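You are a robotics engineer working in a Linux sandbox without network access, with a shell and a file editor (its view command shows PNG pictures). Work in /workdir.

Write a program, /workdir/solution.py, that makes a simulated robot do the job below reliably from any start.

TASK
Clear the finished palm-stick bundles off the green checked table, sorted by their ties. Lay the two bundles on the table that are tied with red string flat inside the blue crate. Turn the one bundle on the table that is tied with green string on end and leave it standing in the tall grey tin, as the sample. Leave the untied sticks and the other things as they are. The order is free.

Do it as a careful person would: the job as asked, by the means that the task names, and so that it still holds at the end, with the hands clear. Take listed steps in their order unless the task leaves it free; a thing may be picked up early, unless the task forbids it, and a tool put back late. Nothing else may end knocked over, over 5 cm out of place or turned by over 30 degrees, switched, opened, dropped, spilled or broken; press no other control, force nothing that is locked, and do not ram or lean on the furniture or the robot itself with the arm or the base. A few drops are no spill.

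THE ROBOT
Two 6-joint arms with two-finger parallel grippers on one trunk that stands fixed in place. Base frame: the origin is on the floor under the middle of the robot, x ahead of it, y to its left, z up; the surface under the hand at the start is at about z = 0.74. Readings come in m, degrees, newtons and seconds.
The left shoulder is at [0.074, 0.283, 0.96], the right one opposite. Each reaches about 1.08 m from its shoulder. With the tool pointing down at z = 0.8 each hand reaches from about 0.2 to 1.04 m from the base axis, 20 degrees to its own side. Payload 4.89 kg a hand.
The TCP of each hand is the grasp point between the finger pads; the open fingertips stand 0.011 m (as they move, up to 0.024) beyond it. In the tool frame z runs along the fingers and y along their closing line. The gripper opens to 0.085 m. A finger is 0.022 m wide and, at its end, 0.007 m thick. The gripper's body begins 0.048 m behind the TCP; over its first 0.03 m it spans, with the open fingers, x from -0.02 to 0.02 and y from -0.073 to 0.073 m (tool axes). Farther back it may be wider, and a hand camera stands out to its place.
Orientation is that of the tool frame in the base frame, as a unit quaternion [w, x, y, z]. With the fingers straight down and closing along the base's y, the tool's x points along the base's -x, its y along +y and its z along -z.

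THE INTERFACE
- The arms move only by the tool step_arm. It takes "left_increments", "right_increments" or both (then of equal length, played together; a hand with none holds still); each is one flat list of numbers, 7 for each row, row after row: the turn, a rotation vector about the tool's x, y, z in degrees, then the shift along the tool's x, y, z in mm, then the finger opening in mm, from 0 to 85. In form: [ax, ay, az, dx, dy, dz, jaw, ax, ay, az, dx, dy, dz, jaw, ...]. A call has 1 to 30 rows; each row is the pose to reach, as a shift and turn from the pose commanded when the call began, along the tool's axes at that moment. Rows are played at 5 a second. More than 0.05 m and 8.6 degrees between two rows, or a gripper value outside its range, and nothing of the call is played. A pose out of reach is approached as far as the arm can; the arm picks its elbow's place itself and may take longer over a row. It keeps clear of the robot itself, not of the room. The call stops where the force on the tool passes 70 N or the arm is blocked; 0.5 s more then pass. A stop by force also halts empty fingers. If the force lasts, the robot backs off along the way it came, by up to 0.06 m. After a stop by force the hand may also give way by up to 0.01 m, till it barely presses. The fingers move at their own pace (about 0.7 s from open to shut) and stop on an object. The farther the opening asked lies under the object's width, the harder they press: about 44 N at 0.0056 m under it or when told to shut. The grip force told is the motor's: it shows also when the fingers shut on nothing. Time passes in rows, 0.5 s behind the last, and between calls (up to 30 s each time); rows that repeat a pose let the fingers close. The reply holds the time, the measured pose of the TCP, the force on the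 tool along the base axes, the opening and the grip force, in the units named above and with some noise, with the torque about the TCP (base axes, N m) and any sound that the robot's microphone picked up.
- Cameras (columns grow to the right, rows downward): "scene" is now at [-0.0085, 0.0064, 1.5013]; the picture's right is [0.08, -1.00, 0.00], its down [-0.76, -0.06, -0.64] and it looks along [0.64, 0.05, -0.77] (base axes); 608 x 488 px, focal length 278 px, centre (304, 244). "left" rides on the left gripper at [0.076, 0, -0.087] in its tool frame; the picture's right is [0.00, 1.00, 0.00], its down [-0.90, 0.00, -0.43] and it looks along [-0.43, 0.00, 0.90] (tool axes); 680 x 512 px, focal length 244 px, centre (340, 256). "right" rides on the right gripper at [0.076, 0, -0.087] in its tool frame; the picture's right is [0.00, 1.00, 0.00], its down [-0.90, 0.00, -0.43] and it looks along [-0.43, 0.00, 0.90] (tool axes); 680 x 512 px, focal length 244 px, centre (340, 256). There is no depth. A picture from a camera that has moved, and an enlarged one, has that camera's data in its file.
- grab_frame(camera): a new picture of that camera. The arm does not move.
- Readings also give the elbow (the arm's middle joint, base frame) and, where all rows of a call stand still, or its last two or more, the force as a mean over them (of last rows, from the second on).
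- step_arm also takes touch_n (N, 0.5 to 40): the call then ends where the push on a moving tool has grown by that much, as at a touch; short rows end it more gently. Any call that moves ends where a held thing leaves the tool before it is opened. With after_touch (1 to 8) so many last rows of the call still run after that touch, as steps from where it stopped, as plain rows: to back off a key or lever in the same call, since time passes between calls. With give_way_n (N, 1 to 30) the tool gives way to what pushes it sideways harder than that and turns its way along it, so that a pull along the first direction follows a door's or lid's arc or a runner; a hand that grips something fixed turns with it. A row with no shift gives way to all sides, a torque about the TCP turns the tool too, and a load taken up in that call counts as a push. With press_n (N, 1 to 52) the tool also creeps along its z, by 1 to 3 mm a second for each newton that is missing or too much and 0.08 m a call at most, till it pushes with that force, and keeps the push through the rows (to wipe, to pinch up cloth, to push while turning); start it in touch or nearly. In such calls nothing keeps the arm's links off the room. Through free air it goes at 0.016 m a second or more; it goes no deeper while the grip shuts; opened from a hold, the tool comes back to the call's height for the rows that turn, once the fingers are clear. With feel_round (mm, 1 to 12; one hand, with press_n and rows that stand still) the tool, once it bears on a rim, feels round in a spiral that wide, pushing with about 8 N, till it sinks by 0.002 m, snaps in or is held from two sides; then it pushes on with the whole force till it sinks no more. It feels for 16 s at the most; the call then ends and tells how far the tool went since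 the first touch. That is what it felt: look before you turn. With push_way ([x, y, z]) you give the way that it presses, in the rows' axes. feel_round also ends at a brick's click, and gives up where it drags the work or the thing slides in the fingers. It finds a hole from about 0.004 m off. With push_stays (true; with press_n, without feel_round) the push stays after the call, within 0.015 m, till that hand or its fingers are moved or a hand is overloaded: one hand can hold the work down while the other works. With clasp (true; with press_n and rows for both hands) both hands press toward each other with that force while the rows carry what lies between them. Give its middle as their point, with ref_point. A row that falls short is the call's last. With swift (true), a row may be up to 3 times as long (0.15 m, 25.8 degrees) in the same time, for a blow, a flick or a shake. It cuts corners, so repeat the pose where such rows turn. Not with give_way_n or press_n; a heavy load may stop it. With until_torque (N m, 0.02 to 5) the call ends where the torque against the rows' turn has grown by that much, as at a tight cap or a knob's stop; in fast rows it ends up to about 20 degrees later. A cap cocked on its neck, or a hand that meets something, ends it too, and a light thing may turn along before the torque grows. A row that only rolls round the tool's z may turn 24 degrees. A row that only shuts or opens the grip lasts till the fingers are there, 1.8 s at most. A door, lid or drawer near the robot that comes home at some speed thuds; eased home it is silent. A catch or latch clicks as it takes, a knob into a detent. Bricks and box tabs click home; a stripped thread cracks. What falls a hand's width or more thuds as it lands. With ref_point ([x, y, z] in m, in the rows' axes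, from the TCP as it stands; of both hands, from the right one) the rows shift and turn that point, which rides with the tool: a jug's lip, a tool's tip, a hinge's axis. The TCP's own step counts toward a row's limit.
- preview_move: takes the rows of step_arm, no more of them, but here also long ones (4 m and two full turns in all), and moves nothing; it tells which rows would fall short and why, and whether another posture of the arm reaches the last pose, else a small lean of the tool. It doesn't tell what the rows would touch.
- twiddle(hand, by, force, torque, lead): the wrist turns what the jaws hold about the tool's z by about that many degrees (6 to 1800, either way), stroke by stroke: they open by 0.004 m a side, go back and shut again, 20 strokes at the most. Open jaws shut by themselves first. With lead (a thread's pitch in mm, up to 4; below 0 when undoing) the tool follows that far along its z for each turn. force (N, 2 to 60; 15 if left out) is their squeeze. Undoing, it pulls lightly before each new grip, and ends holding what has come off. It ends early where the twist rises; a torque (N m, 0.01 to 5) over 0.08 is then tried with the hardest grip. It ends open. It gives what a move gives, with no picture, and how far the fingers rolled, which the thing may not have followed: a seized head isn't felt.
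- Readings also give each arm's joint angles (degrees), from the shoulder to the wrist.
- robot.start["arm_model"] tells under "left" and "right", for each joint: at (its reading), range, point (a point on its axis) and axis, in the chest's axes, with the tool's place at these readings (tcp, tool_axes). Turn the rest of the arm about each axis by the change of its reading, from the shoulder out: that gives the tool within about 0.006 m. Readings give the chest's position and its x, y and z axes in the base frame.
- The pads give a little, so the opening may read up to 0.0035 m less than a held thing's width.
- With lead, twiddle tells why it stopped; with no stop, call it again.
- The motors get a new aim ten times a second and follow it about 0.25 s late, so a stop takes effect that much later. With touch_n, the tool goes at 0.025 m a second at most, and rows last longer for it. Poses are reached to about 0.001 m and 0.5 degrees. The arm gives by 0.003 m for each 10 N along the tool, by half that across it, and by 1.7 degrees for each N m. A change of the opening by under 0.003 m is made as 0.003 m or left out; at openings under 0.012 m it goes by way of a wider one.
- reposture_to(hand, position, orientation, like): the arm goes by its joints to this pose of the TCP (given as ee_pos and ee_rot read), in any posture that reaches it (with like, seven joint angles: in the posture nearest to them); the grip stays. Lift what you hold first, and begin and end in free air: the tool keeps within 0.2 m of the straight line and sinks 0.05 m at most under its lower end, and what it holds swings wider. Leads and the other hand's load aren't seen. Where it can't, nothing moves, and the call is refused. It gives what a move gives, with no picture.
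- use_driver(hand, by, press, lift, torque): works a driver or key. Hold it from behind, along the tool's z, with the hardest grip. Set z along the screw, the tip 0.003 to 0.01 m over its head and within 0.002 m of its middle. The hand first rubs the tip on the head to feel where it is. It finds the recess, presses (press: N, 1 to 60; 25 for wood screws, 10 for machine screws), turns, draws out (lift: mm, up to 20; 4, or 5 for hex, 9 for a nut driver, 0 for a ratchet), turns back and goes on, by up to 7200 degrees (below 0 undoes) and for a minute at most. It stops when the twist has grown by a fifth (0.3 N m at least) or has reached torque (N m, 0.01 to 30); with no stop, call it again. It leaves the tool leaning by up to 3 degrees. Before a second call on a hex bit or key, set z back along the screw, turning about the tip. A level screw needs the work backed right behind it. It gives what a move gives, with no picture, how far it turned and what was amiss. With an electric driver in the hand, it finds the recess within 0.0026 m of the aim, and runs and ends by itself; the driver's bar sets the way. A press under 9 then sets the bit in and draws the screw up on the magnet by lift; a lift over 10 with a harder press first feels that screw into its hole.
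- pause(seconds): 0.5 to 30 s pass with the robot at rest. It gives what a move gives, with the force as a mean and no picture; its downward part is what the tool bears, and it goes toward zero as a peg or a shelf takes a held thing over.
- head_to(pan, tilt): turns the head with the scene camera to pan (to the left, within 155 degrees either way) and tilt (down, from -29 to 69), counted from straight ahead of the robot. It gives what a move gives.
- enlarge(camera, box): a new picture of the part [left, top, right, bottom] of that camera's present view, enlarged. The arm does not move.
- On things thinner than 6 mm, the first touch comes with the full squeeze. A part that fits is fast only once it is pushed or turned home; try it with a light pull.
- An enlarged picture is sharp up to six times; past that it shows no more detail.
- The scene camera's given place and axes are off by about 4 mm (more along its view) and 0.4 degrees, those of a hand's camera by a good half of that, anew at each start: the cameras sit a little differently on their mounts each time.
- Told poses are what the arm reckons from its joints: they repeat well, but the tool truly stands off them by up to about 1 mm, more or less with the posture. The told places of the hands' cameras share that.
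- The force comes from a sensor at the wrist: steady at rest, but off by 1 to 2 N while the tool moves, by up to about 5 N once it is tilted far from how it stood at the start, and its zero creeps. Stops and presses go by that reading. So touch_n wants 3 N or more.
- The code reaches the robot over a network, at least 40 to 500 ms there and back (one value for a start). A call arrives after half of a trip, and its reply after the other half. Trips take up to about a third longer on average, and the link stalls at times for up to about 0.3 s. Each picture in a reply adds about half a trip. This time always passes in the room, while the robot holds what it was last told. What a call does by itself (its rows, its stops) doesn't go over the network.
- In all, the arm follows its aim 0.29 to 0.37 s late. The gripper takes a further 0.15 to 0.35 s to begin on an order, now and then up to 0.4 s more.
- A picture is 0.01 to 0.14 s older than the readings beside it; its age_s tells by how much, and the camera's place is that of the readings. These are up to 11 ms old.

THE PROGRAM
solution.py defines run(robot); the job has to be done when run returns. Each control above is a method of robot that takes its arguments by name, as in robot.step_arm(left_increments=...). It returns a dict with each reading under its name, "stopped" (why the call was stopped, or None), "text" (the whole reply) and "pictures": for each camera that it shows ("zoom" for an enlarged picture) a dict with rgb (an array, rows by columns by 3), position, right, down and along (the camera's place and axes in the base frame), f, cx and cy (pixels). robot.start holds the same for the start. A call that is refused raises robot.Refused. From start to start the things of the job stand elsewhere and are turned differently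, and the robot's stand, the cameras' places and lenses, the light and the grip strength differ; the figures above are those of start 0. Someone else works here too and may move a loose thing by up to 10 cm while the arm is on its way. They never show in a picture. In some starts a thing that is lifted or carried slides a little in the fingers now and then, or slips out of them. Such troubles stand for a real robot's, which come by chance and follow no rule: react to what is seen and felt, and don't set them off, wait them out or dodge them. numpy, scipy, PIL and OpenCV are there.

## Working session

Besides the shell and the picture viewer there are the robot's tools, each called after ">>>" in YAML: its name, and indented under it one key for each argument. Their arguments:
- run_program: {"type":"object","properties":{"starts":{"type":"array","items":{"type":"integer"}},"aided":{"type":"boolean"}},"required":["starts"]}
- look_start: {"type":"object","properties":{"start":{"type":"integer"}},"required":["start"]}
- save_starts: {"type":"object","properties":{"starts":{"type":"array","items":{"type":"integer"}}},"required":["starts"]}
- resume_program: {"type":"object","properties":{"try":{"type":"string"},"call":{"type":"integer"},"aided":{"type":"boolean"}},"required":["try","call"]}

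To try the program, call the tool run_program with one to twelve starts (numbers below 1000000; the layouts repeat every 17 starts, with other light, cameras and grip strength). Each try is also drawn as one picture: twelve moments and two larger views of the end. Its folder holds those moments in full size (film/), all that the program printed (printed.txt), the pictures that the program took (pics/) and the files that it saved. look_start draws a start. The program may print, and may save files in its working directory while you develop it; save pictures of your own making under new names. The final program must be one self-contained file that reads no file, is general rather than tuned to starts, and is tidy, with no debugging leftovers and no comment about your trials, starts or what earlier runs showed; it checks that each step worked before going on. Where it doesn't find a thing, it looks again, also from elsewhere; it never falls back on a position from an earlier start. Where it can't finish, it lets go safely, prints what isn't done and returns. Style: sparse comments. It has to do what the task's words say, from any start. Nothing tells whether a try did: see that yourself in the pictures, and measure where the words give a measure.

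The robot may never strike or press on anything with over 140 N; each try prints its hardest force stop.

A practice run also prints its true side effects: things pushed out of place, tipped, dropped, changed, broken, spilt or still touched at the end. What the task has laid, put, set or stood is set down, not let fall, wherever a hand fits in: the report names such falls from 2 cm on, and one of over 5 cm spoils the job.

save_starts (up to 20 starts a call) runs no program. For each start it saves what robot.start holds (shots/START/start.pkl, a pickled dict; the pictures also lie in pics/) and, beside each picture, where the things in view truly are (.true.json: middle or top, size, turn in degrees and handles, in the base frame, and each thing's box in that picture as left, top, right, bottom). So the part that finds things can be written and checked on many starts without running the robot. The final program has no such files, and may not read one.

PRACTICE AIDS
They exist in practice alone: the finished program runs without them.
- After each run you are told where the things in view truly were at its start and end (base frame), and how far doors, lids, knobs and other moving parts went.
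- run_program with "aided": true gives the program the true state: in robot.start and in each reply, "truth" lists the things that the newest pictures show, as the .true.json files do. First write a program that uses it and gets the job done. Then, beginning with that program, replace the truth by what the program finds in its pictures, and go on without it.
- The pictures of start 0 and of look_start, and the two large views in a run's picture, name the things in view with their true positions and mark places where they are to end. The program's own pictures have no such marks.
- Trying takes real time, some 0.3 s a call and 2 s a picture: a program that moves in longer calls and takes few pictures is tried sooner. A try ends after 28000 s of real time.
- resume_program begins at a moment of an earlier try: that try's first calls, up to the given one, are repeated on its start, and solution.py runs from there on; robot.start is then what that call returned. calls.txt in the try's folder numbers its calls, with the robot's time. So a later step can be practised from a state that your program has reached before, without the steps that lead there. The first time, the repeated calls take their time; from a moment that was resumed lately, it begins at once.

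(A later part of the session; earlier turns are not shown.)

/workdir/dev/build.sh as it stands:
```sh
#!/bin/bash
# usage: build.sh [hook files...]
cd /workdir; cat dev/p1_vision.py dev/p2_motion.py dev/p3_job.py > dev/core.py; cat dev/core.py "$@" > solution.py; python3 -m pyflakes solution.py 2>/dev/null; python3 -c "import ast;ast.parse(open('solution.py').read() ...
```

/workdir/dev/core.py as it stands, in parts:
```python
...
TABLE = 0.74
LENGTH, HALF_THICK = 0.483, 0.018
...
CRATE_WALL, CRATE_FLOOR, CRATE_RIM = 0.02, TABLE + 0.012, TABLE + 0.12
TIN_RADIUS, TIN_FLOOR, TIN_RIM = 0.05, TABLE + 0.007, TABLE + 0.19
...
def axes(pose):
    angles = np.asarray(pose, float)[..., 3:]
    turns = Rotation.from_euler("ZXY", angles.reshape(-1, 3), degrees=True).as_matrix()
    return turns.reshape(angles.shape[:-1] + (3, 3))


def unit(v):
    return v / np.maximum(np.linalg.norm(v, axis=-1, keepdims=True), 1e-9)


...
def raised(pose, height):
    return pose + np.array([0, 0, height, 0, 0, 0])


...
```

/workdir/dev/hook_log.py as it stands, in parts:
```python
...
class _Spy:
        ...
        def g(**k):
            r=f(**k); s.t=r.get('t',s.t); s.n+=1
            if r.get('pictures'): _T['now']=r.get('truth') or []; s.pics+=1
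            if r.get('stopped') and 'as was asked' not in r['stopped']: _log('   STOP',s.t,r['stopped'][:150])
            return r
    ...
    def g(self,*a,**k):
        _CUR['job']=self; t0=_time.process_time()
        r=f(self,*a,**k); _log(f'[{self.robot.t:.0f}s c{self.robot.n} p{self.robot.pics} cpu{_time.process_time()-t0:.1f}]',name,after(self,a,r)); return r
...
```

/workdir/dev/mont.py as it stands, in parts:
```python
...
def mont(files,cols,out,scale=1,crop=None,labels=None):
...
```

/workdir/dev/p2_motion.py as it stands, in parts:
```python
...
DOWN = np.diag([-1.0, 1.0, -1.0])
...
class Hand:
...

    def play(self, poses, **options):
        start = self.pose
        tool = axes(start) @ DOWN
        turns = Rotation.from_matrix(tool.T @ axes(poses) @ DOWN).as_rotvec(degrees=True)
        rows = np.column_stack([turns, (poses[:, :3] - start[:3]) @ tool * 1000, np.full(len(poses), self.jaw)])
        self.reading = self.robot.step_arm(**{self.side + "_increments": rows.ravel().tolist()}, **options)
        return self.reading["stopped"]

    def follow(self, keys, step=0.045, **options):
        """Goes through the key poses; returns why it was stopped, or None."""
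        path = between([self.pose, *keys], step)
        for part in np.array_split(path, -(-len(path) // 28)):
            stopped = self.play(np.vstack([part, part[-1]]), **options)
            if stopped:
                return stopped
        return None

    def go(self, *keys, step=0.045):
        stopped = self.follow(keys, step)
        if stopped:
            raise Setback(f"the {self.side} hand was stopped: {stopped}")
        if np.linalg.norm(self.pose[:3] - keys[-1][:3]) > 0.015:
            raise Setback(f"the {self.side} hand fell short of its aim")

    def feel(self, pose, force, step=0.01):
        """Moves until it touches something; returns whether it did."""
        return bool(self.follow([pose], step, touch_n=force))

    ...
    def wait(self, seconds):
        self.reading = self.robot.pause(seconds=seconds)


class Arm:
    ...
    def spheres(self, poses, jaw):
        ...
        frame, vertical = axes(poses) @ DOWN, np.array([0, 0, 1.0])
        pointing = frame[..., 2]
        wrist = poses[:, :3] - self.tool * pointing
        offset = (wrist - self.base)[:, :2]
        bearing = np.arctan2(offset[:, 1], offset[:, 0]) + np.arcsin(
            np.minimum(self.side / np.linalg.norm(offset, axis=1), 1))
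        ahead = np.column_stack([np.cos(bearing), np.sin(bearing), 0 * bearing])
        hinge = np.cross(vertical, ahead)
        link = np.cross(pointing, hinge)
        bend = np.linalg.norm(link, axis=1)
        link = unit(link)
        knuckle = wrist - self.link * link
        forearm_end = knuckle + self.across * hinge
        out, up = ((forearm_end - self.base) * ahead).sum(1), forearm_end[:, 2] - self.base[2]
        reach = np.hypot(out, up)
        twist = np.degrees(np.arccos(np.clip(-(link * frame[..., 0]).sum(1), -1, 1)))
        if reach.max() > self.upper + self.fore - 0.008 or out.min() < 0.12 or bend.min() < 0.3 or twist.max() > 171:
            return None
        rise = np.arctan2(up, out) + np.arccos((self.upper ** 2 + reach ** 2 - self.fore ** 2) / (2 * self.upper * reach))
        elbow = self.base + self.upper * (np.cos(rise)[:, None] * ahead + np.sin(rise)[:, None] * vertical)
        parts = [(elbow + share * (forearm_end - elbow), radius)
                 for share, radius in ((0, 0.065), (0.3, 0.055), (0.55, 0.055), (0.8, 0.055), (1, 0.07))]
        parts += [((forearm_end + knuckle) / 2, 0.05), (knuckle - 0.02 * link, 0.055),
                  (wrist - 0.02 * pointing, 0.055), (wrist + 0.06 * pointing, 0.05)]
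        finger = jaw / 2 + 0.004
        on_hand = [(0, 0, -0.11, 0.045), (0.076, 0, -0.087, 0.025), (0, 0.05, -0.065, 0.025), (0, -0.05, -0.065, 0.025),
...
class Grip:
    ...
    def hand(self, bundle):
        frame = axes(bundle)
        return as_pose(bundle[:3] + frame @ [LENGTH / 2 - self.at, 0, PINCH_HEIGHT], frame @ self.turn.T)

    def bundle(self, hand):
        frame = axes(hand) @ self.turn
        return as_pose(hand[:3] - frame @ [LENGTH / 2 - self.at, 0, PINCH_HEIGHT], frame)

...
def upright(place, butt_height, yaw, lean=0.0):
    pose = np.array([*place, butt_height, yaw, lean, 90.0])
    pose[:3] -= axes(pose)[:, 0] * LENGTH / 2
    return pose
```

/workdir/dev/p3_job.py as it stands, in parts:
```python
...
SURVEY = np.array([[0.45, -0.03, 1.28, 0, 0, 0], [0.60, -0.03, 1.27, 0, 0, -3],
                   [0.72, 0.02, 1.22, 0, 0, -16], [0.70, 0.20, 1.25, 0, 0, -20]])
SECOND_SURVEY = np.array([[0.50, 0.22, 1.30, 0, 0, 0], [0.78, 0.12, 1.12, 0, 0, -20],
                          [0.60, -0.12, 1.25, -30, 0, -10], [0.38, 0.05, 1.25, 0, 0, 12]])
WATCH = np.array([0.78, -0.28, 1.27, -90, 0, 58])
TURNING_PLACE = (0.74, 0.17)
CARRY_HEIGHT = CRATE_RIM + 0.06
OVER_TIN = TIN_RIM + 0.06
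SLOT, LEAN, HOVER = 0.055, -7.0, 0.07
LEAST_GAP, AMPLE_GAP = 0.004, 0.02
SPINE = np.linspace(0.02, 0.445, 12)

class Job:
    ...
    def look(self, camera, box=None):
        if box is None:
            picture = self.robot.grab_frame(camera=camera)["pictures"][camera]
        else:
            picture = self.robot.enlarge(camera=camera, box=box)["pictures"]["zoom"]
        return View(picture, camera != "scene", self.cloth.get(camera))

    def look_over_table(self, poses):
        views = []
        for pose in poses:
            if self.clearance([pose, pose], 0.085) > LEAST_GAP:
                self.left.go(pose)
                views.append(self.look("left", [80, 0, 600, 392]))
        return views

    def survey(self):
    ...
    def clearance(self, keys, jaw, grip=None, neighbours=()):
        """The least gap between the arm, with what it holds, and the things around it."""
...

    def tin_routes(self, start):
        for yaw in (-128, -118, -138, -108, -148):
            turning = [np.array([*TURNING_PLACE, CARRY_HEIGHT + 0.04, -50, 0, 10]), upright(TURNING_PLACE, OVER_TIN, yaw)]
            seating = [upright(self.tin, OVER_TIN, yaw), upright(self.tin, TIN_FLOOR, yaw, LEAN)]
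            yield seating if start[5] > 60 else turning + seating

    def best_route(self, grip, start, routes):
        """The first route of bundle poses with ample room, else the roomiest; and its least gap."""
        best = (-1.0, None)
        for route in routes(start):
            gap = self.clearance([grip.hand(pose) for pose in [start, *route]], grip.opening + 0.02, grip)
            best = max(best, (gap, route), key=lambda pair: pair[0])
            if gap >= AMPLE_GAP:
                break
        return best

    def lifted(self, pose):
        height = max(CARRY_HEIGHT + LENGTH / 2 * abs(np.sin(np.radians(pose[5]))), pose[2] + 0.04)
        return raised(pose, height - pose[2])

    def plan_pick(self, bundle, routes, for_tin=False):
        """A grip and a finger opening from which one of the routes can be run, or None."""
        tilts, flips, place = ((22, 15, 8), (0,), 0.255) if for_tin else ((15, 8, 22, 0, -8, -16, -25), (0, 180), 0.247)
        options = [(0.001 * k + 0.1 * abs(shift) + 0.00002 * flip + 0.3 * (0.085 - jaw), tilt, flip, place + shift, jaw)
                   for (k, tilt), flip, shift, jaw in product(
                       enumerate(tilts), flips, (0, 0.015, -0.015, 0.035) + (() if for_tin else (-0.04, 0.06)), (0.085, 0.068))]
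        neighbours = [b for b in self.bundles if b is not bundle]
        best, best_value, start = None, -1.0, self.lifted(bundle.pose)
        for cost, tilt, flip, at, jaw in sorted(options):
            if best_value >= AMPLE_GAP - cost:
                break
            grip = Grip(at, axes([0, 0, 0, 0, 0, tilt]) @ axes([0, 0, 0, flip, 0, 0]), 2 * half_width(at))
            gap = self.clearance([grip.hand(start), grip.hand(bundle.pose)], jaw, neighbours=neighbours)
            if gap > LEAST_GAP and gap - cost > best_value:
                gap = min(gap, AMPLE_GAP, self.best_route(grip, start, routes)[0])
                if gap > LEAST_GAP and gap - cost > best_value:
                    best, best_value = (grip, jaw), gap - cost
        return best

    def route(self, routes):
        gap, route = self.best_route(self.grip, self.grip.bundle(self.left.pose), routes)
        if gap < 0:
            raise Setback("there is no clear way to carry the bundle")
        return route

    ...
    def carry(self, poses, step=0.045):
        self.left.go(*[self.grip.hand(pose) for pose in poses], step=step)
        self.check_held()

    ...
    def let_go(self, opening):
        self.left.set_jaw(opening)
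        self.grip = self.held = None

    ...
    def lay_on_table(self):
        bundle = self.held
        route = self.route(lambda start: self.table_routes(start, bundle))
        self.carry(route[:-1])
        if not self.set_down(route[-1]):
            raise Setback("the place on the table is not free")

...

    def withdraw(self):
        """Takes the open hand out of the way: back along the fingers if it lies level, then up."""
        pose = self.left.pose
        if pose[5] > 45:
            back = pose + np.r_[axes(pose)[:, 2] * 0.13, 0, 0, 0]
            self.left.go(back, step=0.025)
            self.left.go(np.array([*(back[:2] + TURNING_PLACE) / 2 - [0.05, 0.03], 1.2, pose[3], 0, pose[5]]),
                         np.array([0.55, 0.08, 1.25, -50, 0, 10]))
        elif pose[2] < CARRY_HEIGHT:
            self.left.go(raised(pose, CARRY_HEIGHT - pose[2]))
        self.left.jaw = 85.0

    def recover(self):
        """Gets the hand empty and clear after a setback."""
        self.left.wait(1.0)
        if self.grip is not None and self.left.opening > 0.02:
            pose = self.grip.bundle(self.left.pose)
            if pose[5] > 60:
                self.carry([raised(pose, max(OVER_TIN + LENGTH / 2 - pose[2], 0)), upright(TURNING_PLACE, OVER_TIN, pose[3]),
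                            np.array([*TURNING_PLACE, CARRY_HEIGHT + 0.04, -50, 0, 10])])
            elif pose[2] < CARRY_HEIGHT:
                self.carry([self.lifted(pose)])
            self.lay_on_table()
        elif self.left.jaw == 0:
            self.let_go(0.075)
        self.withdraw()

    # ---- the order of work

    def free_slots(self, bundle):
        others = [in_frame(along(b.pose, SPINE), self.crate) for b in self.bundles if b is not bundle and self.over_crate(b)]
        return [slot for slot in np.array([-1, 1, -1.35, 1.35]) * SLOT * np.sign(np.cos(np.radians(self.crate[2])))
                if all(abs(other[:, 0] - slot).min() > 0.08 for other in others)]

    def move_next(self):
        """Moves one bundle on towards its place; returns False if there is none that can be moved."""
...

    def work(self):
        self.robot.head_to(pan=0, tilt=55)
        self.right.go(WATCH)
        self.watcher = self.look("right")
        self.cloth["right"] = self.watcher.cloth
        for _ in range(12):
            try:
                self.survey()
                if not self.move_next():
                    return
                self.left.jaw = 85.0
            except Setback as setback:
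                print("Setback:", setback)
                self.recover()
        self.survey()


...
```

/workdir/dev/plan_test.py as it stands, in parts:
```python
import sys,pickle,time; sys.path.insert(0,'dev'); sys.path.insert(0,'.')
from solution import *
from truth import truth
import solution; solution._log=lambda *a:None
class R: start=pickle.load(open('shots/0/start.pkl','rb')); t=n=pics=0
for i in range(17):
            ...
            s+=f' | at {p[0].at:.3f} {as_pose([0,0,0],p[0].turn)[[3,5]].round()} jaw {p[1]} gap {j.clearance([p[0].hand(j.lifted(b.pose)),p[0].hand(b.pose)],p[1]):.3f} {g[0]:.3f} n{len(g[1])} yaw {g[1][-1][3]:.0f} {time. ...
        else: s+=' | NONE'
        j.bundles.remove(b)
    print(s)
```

```bash
cd /workdir
python3 - <<'E'
s=open('dev/p2_motion.py').read()
old=s[s.index("    def play(self"):s.index("    def follow(self")]
new='''    def rows(self, poses):
        start = self.pose
        tool = axes(start) @ DOWN
        turns = Rotation.from_matrix(tool.T @ axes(poses) @ DOWN).as_rotvec(degrees=True)
        rows = np.column_stack([turns, (poses[:, :3] - start[:3]) @ tool * 1000, np.full(len(poses), self.jaw)])
        return {self.side + "_increments": rows.ravel().tolist()}

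    def play(self, poses, **options):
        self.reading = self.robot.step_arm(**self.rows(poses), **options)
        return self.reading["stopped"]

    def reaches(self, keys):
        corners = [self.pose, *keys]
        count = min(30 // len(keys), 6)
        path = np.vstack([np.linspace(a, b, count + 1)[1:] for a, b in zip(corners, corners[1:])])
        return "fall short" not in self.robot.preview_move(**self.rows(path))["text"]

'''
s=s.replace(old,new)
s=s.replace('''        link = np.cross(pointing, hinge)
        bend = np.linalg.norm(link, axis=1)
        link = unit(link)
''','''        link = unit(np.cross(pointing, hinge))
''')
s=s.replace('''        if reach.max() > self.upper + self.fore - 0.008 or out.min() < 0.12 or bend.min() < 0.3 or twist.max() > 171:
''','''        bend = np.degrees(np.arcsin(np.clip((pointing * hinge).sum(1), -1, 1)))
        if reach.max() > self.upper + self.fore - 0.008 or out.min() < 0.12 or abs(bend).max() > 56 or twist.max() > 171:
''')
open('dev/p2_motion.py','w').write(s)

s=open('dev/p3_job.py').read()
s=s.replace('''TURNING_PLACE = (0.74, 0.17)
CARRY_HEIGHT = CRATE_RIM + 0.06
OVER_TIN = TIN_RIM + 0.06
''','''TURNING_PLACE = (0.74, 0.17)
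CARRY_HEIGHT = CRATE_RIM + 0.06
OVER_TIN = TIN_RIM + 0.06
UPENDING = [np.array([*TURNING_PLACE, CARRY_HEIGHT + 0.04, -50, 0, 10]), upright(TURNING_PLACE, OVER_TIN, -152)]
CLEAR = np.array([0.55, 0.08, 1.25, -50, 0, 10])
''')
old=s[s.index("    def tin_routes"):s.index("    def lifted")]
new='''    def tin_routes(self, start):
        for yaw in (-135, -127, -143):
            seating = [upright(self.tin, OVER_TIN, yaw), upright(self.tin, TIN_FLOOR, yaw, LEAN)]
            yield seating if start[5] > 60 else UPENDING + seating

    def best_route(self, grip, start, routes, approach=()):
        """The first route of bundle poses with ample room, else the roomiest; and its least gap."""
        best = (0.0, None)
        for route in routes(start):
            keys = [grip.hand(pose) for pose in [start, *route]]
            gap = self.clearance(keys, grip.opening + 0.02, grip)
            if gap > best[0] and self.left.reaches([*approach, *keys]):
                best = (gap, route)
                if gap >= AMPLE_GAP:
                    break
        return best

'''
s=s.replace(old,new)
s=s.replace('''            gap = self.clearance([grip.hand(start), grip.hand(bundle.pose)], jaw, neighbours=neighbours)
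''','''            approach = [grip.hand(start), grip.hand(bundle.pose)]
            gap = self.clearance(approach, jaw, neighbours=neighbours)
''')
s=s.replace("self.best_route(grip, start, routes)[0])","self.best_route(grip, start, routes, approach)[0])")
s=s.replace('''        gap, route = self.best_route(self.grip, self.grip.bundle(self.left.pose), routes)
        if gap < 0:
''','''        _, route = self.best_route(self.grip, self.grip.bundle(self.left.pose), routes)
        if route is None:
''')
old=s[s.index("    def withdraw"):s.index("    # ---- the order of work")]
new='''    def withdraw(self):
        """Takes the open hand out of the way: back along the fingers if it lies level, then up."""
        pose = self.left.pose
        if pose[5] > 45:
            back = pose + np.r_[axes(pose)[:, 2] * 0.11, 0, 0, 0]
            self.left.go(back, step=0.025)
            self.left.go(np.array([*(back[:2] + CLEAR[:2]) / 2, 1.15, -125, 0, 40]), CLEAR)
        elif pose[2] < CARRY_HEIGHT:
            self.left.go(raised(pose, CARRY_HEIGHT - pose[2]))
        self.left.jaw = 85.0

    def recover(self):
        """Gets the hand empty and clear after a setback."""
        self.left.wait(1.0)
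        if self.grip is not None and self.left.opening > 0.02:
            pose = self.grip.bundle(self.left.pose)
            if pose[5] > 60:
                self.carry([raised(pose, max(OVER_TIN + LENGTH / 2 - pose[2], 0)), *UPENDING[::-1]])
            elif pose[2] < CARRY_HEIGHT:
                self.carry([self.lifted(pose)])
            self.lay_on_table()
        elif self.left.jaw == 0:
            self.let_go(0.075)
        self.withdraw()

    def give_up(self):
        """Lowers whatever is still held until it rests on something, and lets go."""
        if self.grip is not None:
            pose = self.left.pose
            self.left.feel(raised(pose, TABLE + HALF_THICK - pose[2]), 4)
            self.let_go(0.085)
        self.withdraw()

'''
s=s.replace(old,new)
old=s[s.index("    def work(self)"):]
new='''    def get_ready(self):
        self.robot.head_to(pan=0, tilt=55)
        self.right.go(WATCH)
        self.watcher = self.look("right")
        self.cloth["right"] = self.watcher.cloth

    def work(self):
        troubled = False
        for _ in range(16):
            try:
                if troubled:
                    self.recover()
                if self.watcher is None:
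                    self.get_ready()
                troubled = False
                self.survey()
                if not self.move_next():
                    return
            except (Setback, self.robot.Refused) as trouble:
                print("Setback:", trouble)
                troubled = True
        try:
            self.give_up()
            self.survey()
        except (Setback, self.robot.Refused) as trouble:
            print("Setback:", trouble)


def run(robot):
    job = Job(robot)
    job.work()
    undone = job.undone()
    print("Not done: " + "; ".join(undone) if undone else "Done: red ties in the crate, green tie in the tin.")
'''
s=s.replace(old,new)
s=s.replace('''        views = []
        for poses in (SURVEY, SECOND_SURVEY):
''','''        views, self.left.jaw = [], 85.0
        for poses in (SURVEY, SECOND_SURVEY):
''')
s=s.replace('''            self.left.go(raised(pose, CARRY_HEIGHT - pose[2]))
        self.left.jaw = 85.0
''','''            self.left.go(raised(pose, CARRY_HEIGHT - pose[2]))
''')
open('dev/p3_job.py','w').write(s)

s=open('dev/plan_test.py').read()
s=s.replace("from solution import *","from core import *").replace("import solution; solution._log=lambda *a:None\n","Hand.reaches=lambda s,k:True\n")
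s=s.replace('''        else: s+=' | NONE'
''','''            if not sl:
                h=p[0].hand(g[1][-1]); back=h+np.r_[axes(h)[:,2]*0.11,0,0,0]; c1=j.clearance([h,back],.085); j.standing=True
                s+=f" wd {c1:.3f} {j.clearance([back,np.array([*(back[:2] + CLEAR[:2]) / 2, 1.15, -125, 0, 40]),CLEAR,SURVEY[0]],.085):.3f} "+str([round(float(j.clearance([p,p],.085)),2) for p in SURVEY])
        else: s+=' | NONE'
''')
open('dev/plan_test.py','w').write(s)
E
dev/build.sh dev/hook_log.py; python3 dev/plan_test.py | sed 's/.*| at 0.2[0-9]* \[[ 0-9.-]*\] jaw [0-9.]* gap [0-9. ]*n[0-9] yaw -\?90 [0-9.]*s//' 
```

```text
 | at 0.255 [ 0. 22.] jaw 0.085 gap 0.055 0.049 n4 yaw -135 0.0s wd 0.067 -0.003 [0.18, 0.23, 0.2, 0.13]
 | at 0.255 [ 0. 22.] jaw 0.085 gap 0.055 0.044 n4 yaw -135 0.0s wd 0.067 -0.004 [0.13, 0.18, 0.15, 0.08]
 | at 0.255 [ 0. 22.] jaw 0.085 gap 0.055 0.029 n4 yaw -135 0.0s wd 0.064 -0.003 [0.13, 0.18, 0.15, 0.08]
 | at 0.255 [ 0. 22.] jaw 0.085 gap 0.055 0.031 n4 yaw -135 0.0s wd 0.066 -0.002 [0.13, 0.18, 0.15, 0.08]
 | at 0.255 [ 0. 22.] jaw 0.085 gap 0.055 0.031 n4 yaw -135 0.0s wd 0.066 -0.003 [0.13, 0.18, 0.15, 0.08]
 | at 0.255 [ 0. 22.] jaw 0.085 gap 0.055 0.050 n4 yaw -135 0.0s wd 0.067 -0.002 [0.13, 0.18, 0.15, 0.08]
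 | at 0.255 [ 0. 22.] jaw 0.085 gap 0.055 0.028 n4 yaw -135 0.0s wd 0.063 -0.003 [0.13, 0.18, 0.15, 0.08]
 | at 0.255 [ 0. 22.] jaw 0.085 gap 0.055 0.033 n4 yaw -135 0.0s wd 0.067 -0.004 [0.13, 0.18, 0.15, 0.08]
 | at 0.255 [ 0. 22.] jaw 0.085 gap 0.055 0.049 n4 yaw -135 0.0s wd 0.067 -0.004 [0.18, 0.23, 0.2, 0.13]
 | at 0.255 [ 0. 22.] jaw 0.085 gap 0.055 0.049 n4 yaw -135 0.0s wd 0.067 -0.004 [0.13, 0.18, 0.15, 0.08]
 | at 0.255 [ 0. 22.] jaw 0.085 gap 0.055 0.054 n4 yaw -135 0.0s wd 0.067 -0.004 [0.13, 0.18, 0.15, 0.08]
 | at 0.255 [ 0. 22.] jaw 0.085 gap 0.055 0.049 n4 yaw -135 0.0s wd 0.067 -0.004 [0.18, 0.23, 0.2, 0.13]
 | at 0.255 [ 0. 22.] jaw 0.085 gap 0.055 0.043 n4 yaw -135 0.0s wd 0.067 -0.003 [0.18, 0.23, 0.2, 0.13]
 | at 0.255 [ 0. 22.] jaw 0.085 gap 0.055 0.044 n4 yaw -135 0.0s wd 0.067 -0.004 [0.13, 0.18, 0.15, 0.08]
 | at 0.255 [ 0. 22.] jaw 0.085 gap 0.055 0.049 n4 yaw -135 0.0s wd 0.067 -0.003 [0.13, 0.18, 0.15, 0.08]
 | at 0.255 [ 0. 22.] jaw 0.085 gap 0.055 0.049 n4 yaw -135 0.0s wd 0.067 -0.003 [0.13, 0.18, 0.15, 0.08]
 | at 0.255 [ 0. 22.] jaw 0.085 gap 0.055 0.054 n4 yaw -135 0.0s wd 0.067 -0.004 [0.13, 0.18, 0.15, 0.08]
```

```bash
cd /workdir && sed -i 's/return "fall short" not in self.robot.preview_move/return "every row is in reach" in self.robot.preview_move/' dev/p2_motion.py && sed -i 's/axes(pose)\[:, 2\] \* 0.11/axes(pose)[:, 2] * 0.12/' dev/p3_job.py && dev/build.sh dev/hook_log.py
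```

```text
(no output)
```

>>> run_program:
  starts: [0,4]
  aided: true

```text
start 0: the program ran to its end; ended at 225 s after 90 calls; force stops 0; side effects: none; picture: runs/011_start0/film.png
truly, at the start (base frame, m): red-tied stick bundle middle [0.856, 0.23, 0.758], turned 90.0 degrees; crate top [0.43, 0.01, 0.752], turned 90.0 degrees; red-tied stick bundle middle [0.856, 0.36, 0.758], turned 90.0 degrees; tied stick bundle middle [0.874, 0.075, 0.759], turned 99.0 degrees; tall stick tin middle [0.937, 0.486, 0.835], turned -107.0 degrees; bundle crate middle [0.43, 0.01, 0.8], turned 90.0 degrees
truly, at the end (base frame, m): red-tied stick bundle middle [0.373, 0.011, 0.77], turned 2.0 degrees; crate top [0.43, 0.01, 0.752], turned 90.0 degrees; red-tied stick bundle middle [0.483, 0.015, 0.77], turned 0.0 degrees; tied stick bundle middle [0.971, 0.506, 0.987], turned -79.0 degrees; tall stick tin middle [0.937, 0.486, 0.835], turned -107.0 degrees
Not done: the green-tied bundle not standing in the tin

start 4: the program ran to its end; ended at 309 s after 126 calls; force stops 0; side effects: none; picture: runs/011_start4/film.png
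truly, at the start (base frame, m): red-tied stick bundle middle [0.856, 0.18, 0.758], turned 90.0 degrees; crate top [0.43, -0.04, 0.752], turned 90.0 degrees; red-tied stick bundle middle [0.856, 0.31, 0.758], turned 90.0 degrees; tied stick bundle middle [0.874, 0.025, 0.759], turned 99.0 degrees; tall stick tin middle [0.718, 0.475, 0.836], turned 98.0 degrees; bundle crate middle [0.43, -0.04, 0.8], turned 90.0 degrees; green raffia roll middle [0.585, 0.455, 0.78], turned 90.0 degrees
truly, at the end (base frame, m): red-tied stick bundle middle [0.372, -0.034, 0.77], turned -177.0 degrees; crate top [0.43, -0.04, 0.752], turned 90.0 degrees; red-tied stick bundle middle [0.482, -0.038, 0.77], turned 0.0 degrees; tied stick bundle middle [0.727, 0.461, 0.988], turned -45.0 degrees; tall stick tin middle [0.718, 0.475, 0.836], turned 98.0 degrees
Setback: there is no clear way to carry the bundle
Done: red ties in the crate, green tie in the tin.
```

```bash
cd /workdir && cat runs/011_start0/log.txt | tail -14; echo; cat runs/011_start4/log.txt
```

```text
[140s c59 p19 cpu5.9] survey crate [0.428 0.014 0.322] tin [0.936 0.493] wall 0.600 standing False red[0.48 0.02 0.77][-89.1   0. ]1.33 red[0.37  0.015 0.77 ][-87.3   0. ]1.12 green[0.875 0.095 0.758][9.1 0. ]1.24
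[140s c60 p19 cpu0.0] plan_pick green at 0.255 turn [ 0.  0. 22.] jaw 0.085
[163s c67 p21 cpu0.1] pick opening 0.0527 expected 0.0533
[179s c73 p23 cpu0.1] regard_grip at 0.240 turn [ 0.  0. 21.] est [   0.935    0.493    1.245 -134.797    0.103   88.957] true [([0.927, 0.504, 1.25], -45.0, 89)]
[179s c73 p23 cpu0.0] tin_has_moved False [0.936 0.493] bias [0.001 0.007] seen (array([0.935, 0.486]), 0.84)
[187s c75 p23 cpu0.0] lower 0.0001 z 1.1299 op 0.0508
[187s c76 p24 cpu0.0] tin_has_moved False [0.936 0.493] bias [0.001 0.007] seen (array([0.935, 0.486]), 0.76)
[194s c77 p24 cpu0.0] lower 0.0007 z 1.0175 op 0.0508
[198s c78 p24 cpu0.0] lower 0.0211 z 0.9829 op 0.0508
[225s c90 p28 cpu0.1] tin_is_filled True (array([0.935, 0.493]), 0.73)
[225s c90 p28 cpu5.2] survey crate [0.427 0.014 0.268] tin [0.936 0.493] wall 0.600 standing False red[0.479 0.02  0.77 ][-89.3   0. ]1.32 red[0.369 0.015 0.77 ][-87.5   0. ]1.13 green[0.399 0.577 0.77 ][1.8 4.4]0.74
[225s c90 p28 cpu0.0] plan_pick None
[225s c90 p28 cpu0.1] plan_pick None
UNDONE ['the green-tied bundle not standing in the tin']

[21s c11 p5 cpu6.1] survey crate [ 0.427 -0.04  -0.312] tin [0.716 0.472] wall 0.581 standing False red[0.852 0.306 0.758][0. 0.]1.32 red[0.854 0.178 0.758][-0.8  0. ]1.09 green[0.872 0.038 0.758][8.4 0. ]1.23
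[21s c13 p5 cpu0.0] plan_pick red at 0.247 turn [ 0.  0. 15.] jaw 0.085
[43s c19 p6 cpu0.1] pick opening 0.0507 expected 0.0523
[49s c23 p7 cpu0.1] regard_grip at 0.234 turn [-2.9 -0.8 19. ] est [ 0.372 -0.056  0.921 86.861  0.205  3.575] true [([0.373, -0.05, 0.917], 180.0, 2)]
[49s c24 p8 cpu0.2] crate_has_moved False [ 0.427 -0.04  -0.312] seen (array([ 0.428, -0.033, -0.451]), 0.44)
[59s c26 p8 cpu0.0] lower 0.0005 z 0.7995 op 0.0507
[62s c27 p8 cpu0.0] lower 0.0160 z 0.7830 op 0.0507
[80s c37 p12 cpu6.2] survey crate [ 0.427 -0.041 -0.249] tin [0.716 0.472] wall 0.580 standing False red[0.852 0.306 0.758][0.3 0. ]1.33 red[ 0.373 -0.031  0.77 ][93.  0.]1.09 green[0.871 0.038 0.758][8.5 0. ]1.25
[80s c39 p12 cpu0.0] plan_pick red at 0.247 turn [ 0.  0. -8.] jaw 0.085
[103s c45 p13 cpu0.1] pick opening 0.053 expected 0.0523
[108s c48 p14 cpu0.1] regard_grip at 0.247 turn [ 0.  0. -8.] est [  0.482  -0.042   0.92  -90.097   0.237  -0.296] true [([0.483, -0.046, 0.92], 1.0, 1)]
[108s c49 p15 cpu0.2] crate_has_moved False [ 0.427 -0.041 -0.249] seen (array([ 0.425, -0.039, -0.166]), 0.6)
[118s c51 p15 cpu0.0] lower -0.0001 z 0.7989 op 0.0526
[120s c52 p15 cpu0.0] lower 0.0136 z 0.7806 op 0.0523
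[139s c62 p19 cpu5.8] survey crate [ 0.427 -0.04  -0.354] tin [0.716 0.472] wall 0.580 standing False red[ 0.478 -0.038  0.77 ][-89.9   0. ]1.29 red[ 0.373 -0.031  0.77 ][93.1  0. ]1.11 green[0.871 0.038 0.758][8.4 0. ]1.24
[139s c63 p19 cpu0.0] plan_pick green at 0.255 turn [ 0.  0. 22.] jaw 0.085
[161s c70 p21 cpu0.1] pick opening 0.0534 expected 0.0533
[175s c75 p23 cpu0.1] regard_grip at 0.249 turn [ 5.6  2.2 14.9] est [   0.716    0.472    1.235 -134.968    6.29    82.913] true [([0.706, 0.484, 1.232], -45.0, 90)]
[175s c75 p23 cpu0.0] tin_has_moved False [0.716 0.472] bias [-0.007  0.002] seen (array([0.723, 0.471]), 0.84)
[182s c77 p23 cpu0.0] lower 0.0397 z 1.1783 op 0.0526
   SETBACK there is no clear way to carry the bundle
[208s c85 p23 cpu0.0] lower -0.0002 z 0.7868 op 0.0519
[210s c86 p23 cpu0.0] lower 0.0174 z 0.7724 op 0.0519
[215s c88 p23 cpu0.1] recover 
[228s c96 p27 cpu6.1] survey crate [ 0.427 -0.04  -0.26 ] tin [0.716 0.473] wall 0.580 standing False red[ 0.478 -0.038  0.77 ][-89.8   0. ]1.30 red[ 0.373 -0.031  0.77 ][92.9  0. ]1.10 green[0.872 0.035 0.758][1.2 0. ]1.21
[228s c97 p27 cpu0.0] plan_pick green at 0.255 turn [ 0.  0. 22.] jaw 0.085
[251s c104 p29 cpu0.1] pick opening 0.0526 expected 0.0533
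[264s c109 p31 cpu0.1] regard_grip at 0.255 turn [-0.9 -0.4 20. ] est [   0.714    0.473    1.231 -135.111   -0.621   88.049] true [([0.703, 0.481, 1.234], -45.0, 89)]
[264s c109 p31 cpu0.0] tin_has_moved False [0.716 0.473] bias [-0.007  0.002] seen (array([0.723, 0.471]), 0.85)
[272s c111 p31 cpu0.0] lower -0.0001 z 1.1449 op 0.0526
[272s c112 p32 cpu0.0] tin_has_moved False [0.716 0.473] bias [-0.007  0.002] seen (array([0.722, 0.469]), 0.8)
[279s c113 p32 cpu0.0] lower 0.0001 z 1.0321 op 0.0526
[283s c114 p32 cpu0.0] lower 0.0181 z 0.9951 op 0.0523
[309s c126 p36 cpu0.1] tin_is_filled True (array([0.718, 0.472]), 0.69)
[309s c126 p36 cpu5.1] survey crate [ 0.426 -0.04  -0.361] tin [0.716 0.473] wall 0.575 standing True red[ 0.478 -0.037  0.77 ][-90.1   0. ]1.30 red[ 0.372 -0.032  0.77 ][92.8  0. ]1.12
UNDONE []
```

View /workdir/runs/011_start0/film.png

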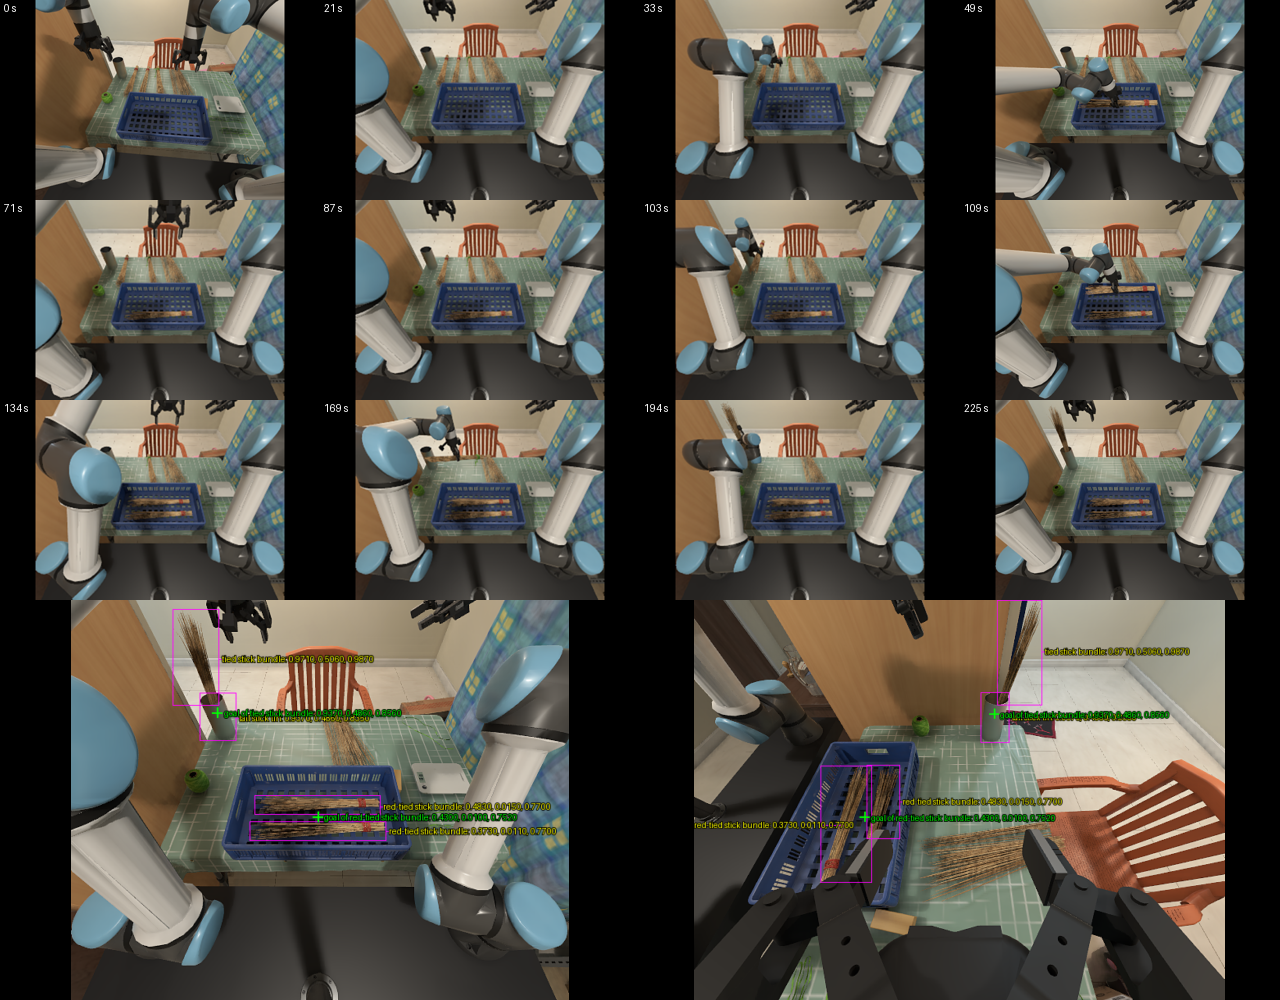

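```bash
cd /workdir && ls runs/011_start4/pics | grep png | tr '\n' ' '; cat dev/cam.py dev/mont.py
```

```text
000_left.png 000_right.png 000_scene.png 004_right.png 006_zoom.png 009_zoom.png 012_zoom.png 014_zoom.png 019_left.png 031_left.png 032_scene.png 042_zoom.png 044_zoom.png 047_zoom.png 049_zoom.png 054_left.png 065_left.png 066_scene.png 075_zoom.png 078_zoom.png 080_zoom.png 082_zoom.png 085_zoom.png 087_left.png 097_zoom.png 098_left.png 117_zoom.png 119_zoom.png 121_zoom.png 123_zoom.png 126_zoom.png 128_left.png 138_zoom.png 139_left.png 142_zoom.png 152_zoom.png 154_zoom.png 156_zoom.png 158_zoom.png import json, numpy as np, cv2
from PIL import Image
def load(p):
    d=json.load(open(p[:-4]+'.json')); d={k:(np.array(v) if isinstance(v,list) else v) for k,v in d.items()}
    d['rgb']=np.array(Image.open(p).convert('RGB')); return d
def ray(c,u,v):
    d=c['along']+c['right']*(u-c['cx'])/c['f']+c['down']*(v-c['cy'])/c['f']; return d/np.linalg.norm(d)
def proj(c,P):
    d=np.asarray(P)-c['position']; z=d@c['along']
    return c['cx']+c['f']*(d@c['right'])/z, c['cy']+c['f']*(d@c['down'])/z, z
def ortho(c,z,x0=0.5,x1=1.2,y0=-0.3,y1=0.6,res=0.001):
    xs=np.arange(x1,x0,-res); ys=np.arange(y1,y0,-res)
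    X,Y=np.meshgrid(xs,ys,indexing='ij'); u,v,d=proj(c,np.stack([X,Y,X*0+z],-1))
    u[d<0]=-9
    return cv2.remap(c['rgb'],(u-.5).astype('f4'),(v-.5).astype('f4'),cv2.INTER_LINEAR)
import sys
from PIL import Image, ImageDraw
def mont(files,cols,out,scale=1,crop=None,labels=None):
    ims=[Image.open(f).convert('RGB') if isinstance(f,str) else f for f in files]
    if crop: ims=[i.crop(crop) for i in ims]
    ims=[i.resize((int(i.width*scale),int(i.height*scale)),Image.LANCZOS) for i in ims]
    w=max(i.width for i in ims);h=max(i.height for i in ims)
    rows=(len(ims)+cols-1)//cols
    M=Image.new('RGB',(w*cols,h*rows))
    for k,i in enumerate(ims):
        M.paste(i,(k%cols*w,k//cols*h))
        ImageDraw.Draw(M).text((k%cols*w+3,k//cols*h+3),str(labels[k] if labels else k),fill=(255,255,0))
    M.save(out)
```

```bash
cd /workdir && python3 - <<'E'
import sys; sys.path.insert(0,'dev')
from mont import mont
d='runs/011_start4/pics/'
mont([d+'097_zoom.png',d+'098_left.png',d+'138_zoom.png',d+'139_left.png'],2,'/tmp/m.png',0.85)
E
cat runs/011_start4/pics/097_zoom.json; python3 -c "
from PIL import Image; print(Image.open('/workdir/runs/011_start4/pics/097_zoom.png').size)"
```

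```text
{"position": [0.7799, -0.3139, 1.3802], "right": [1.0, 0.0016, -0.0006], "down": [0.0011, -0.8438, -0.5367], "along": [-0.0013, 0.5367, -0.8438], "f": 752.8, "cx": 401.7, "cy": 690.9, "age_s": 0.085}(680, 512)
```

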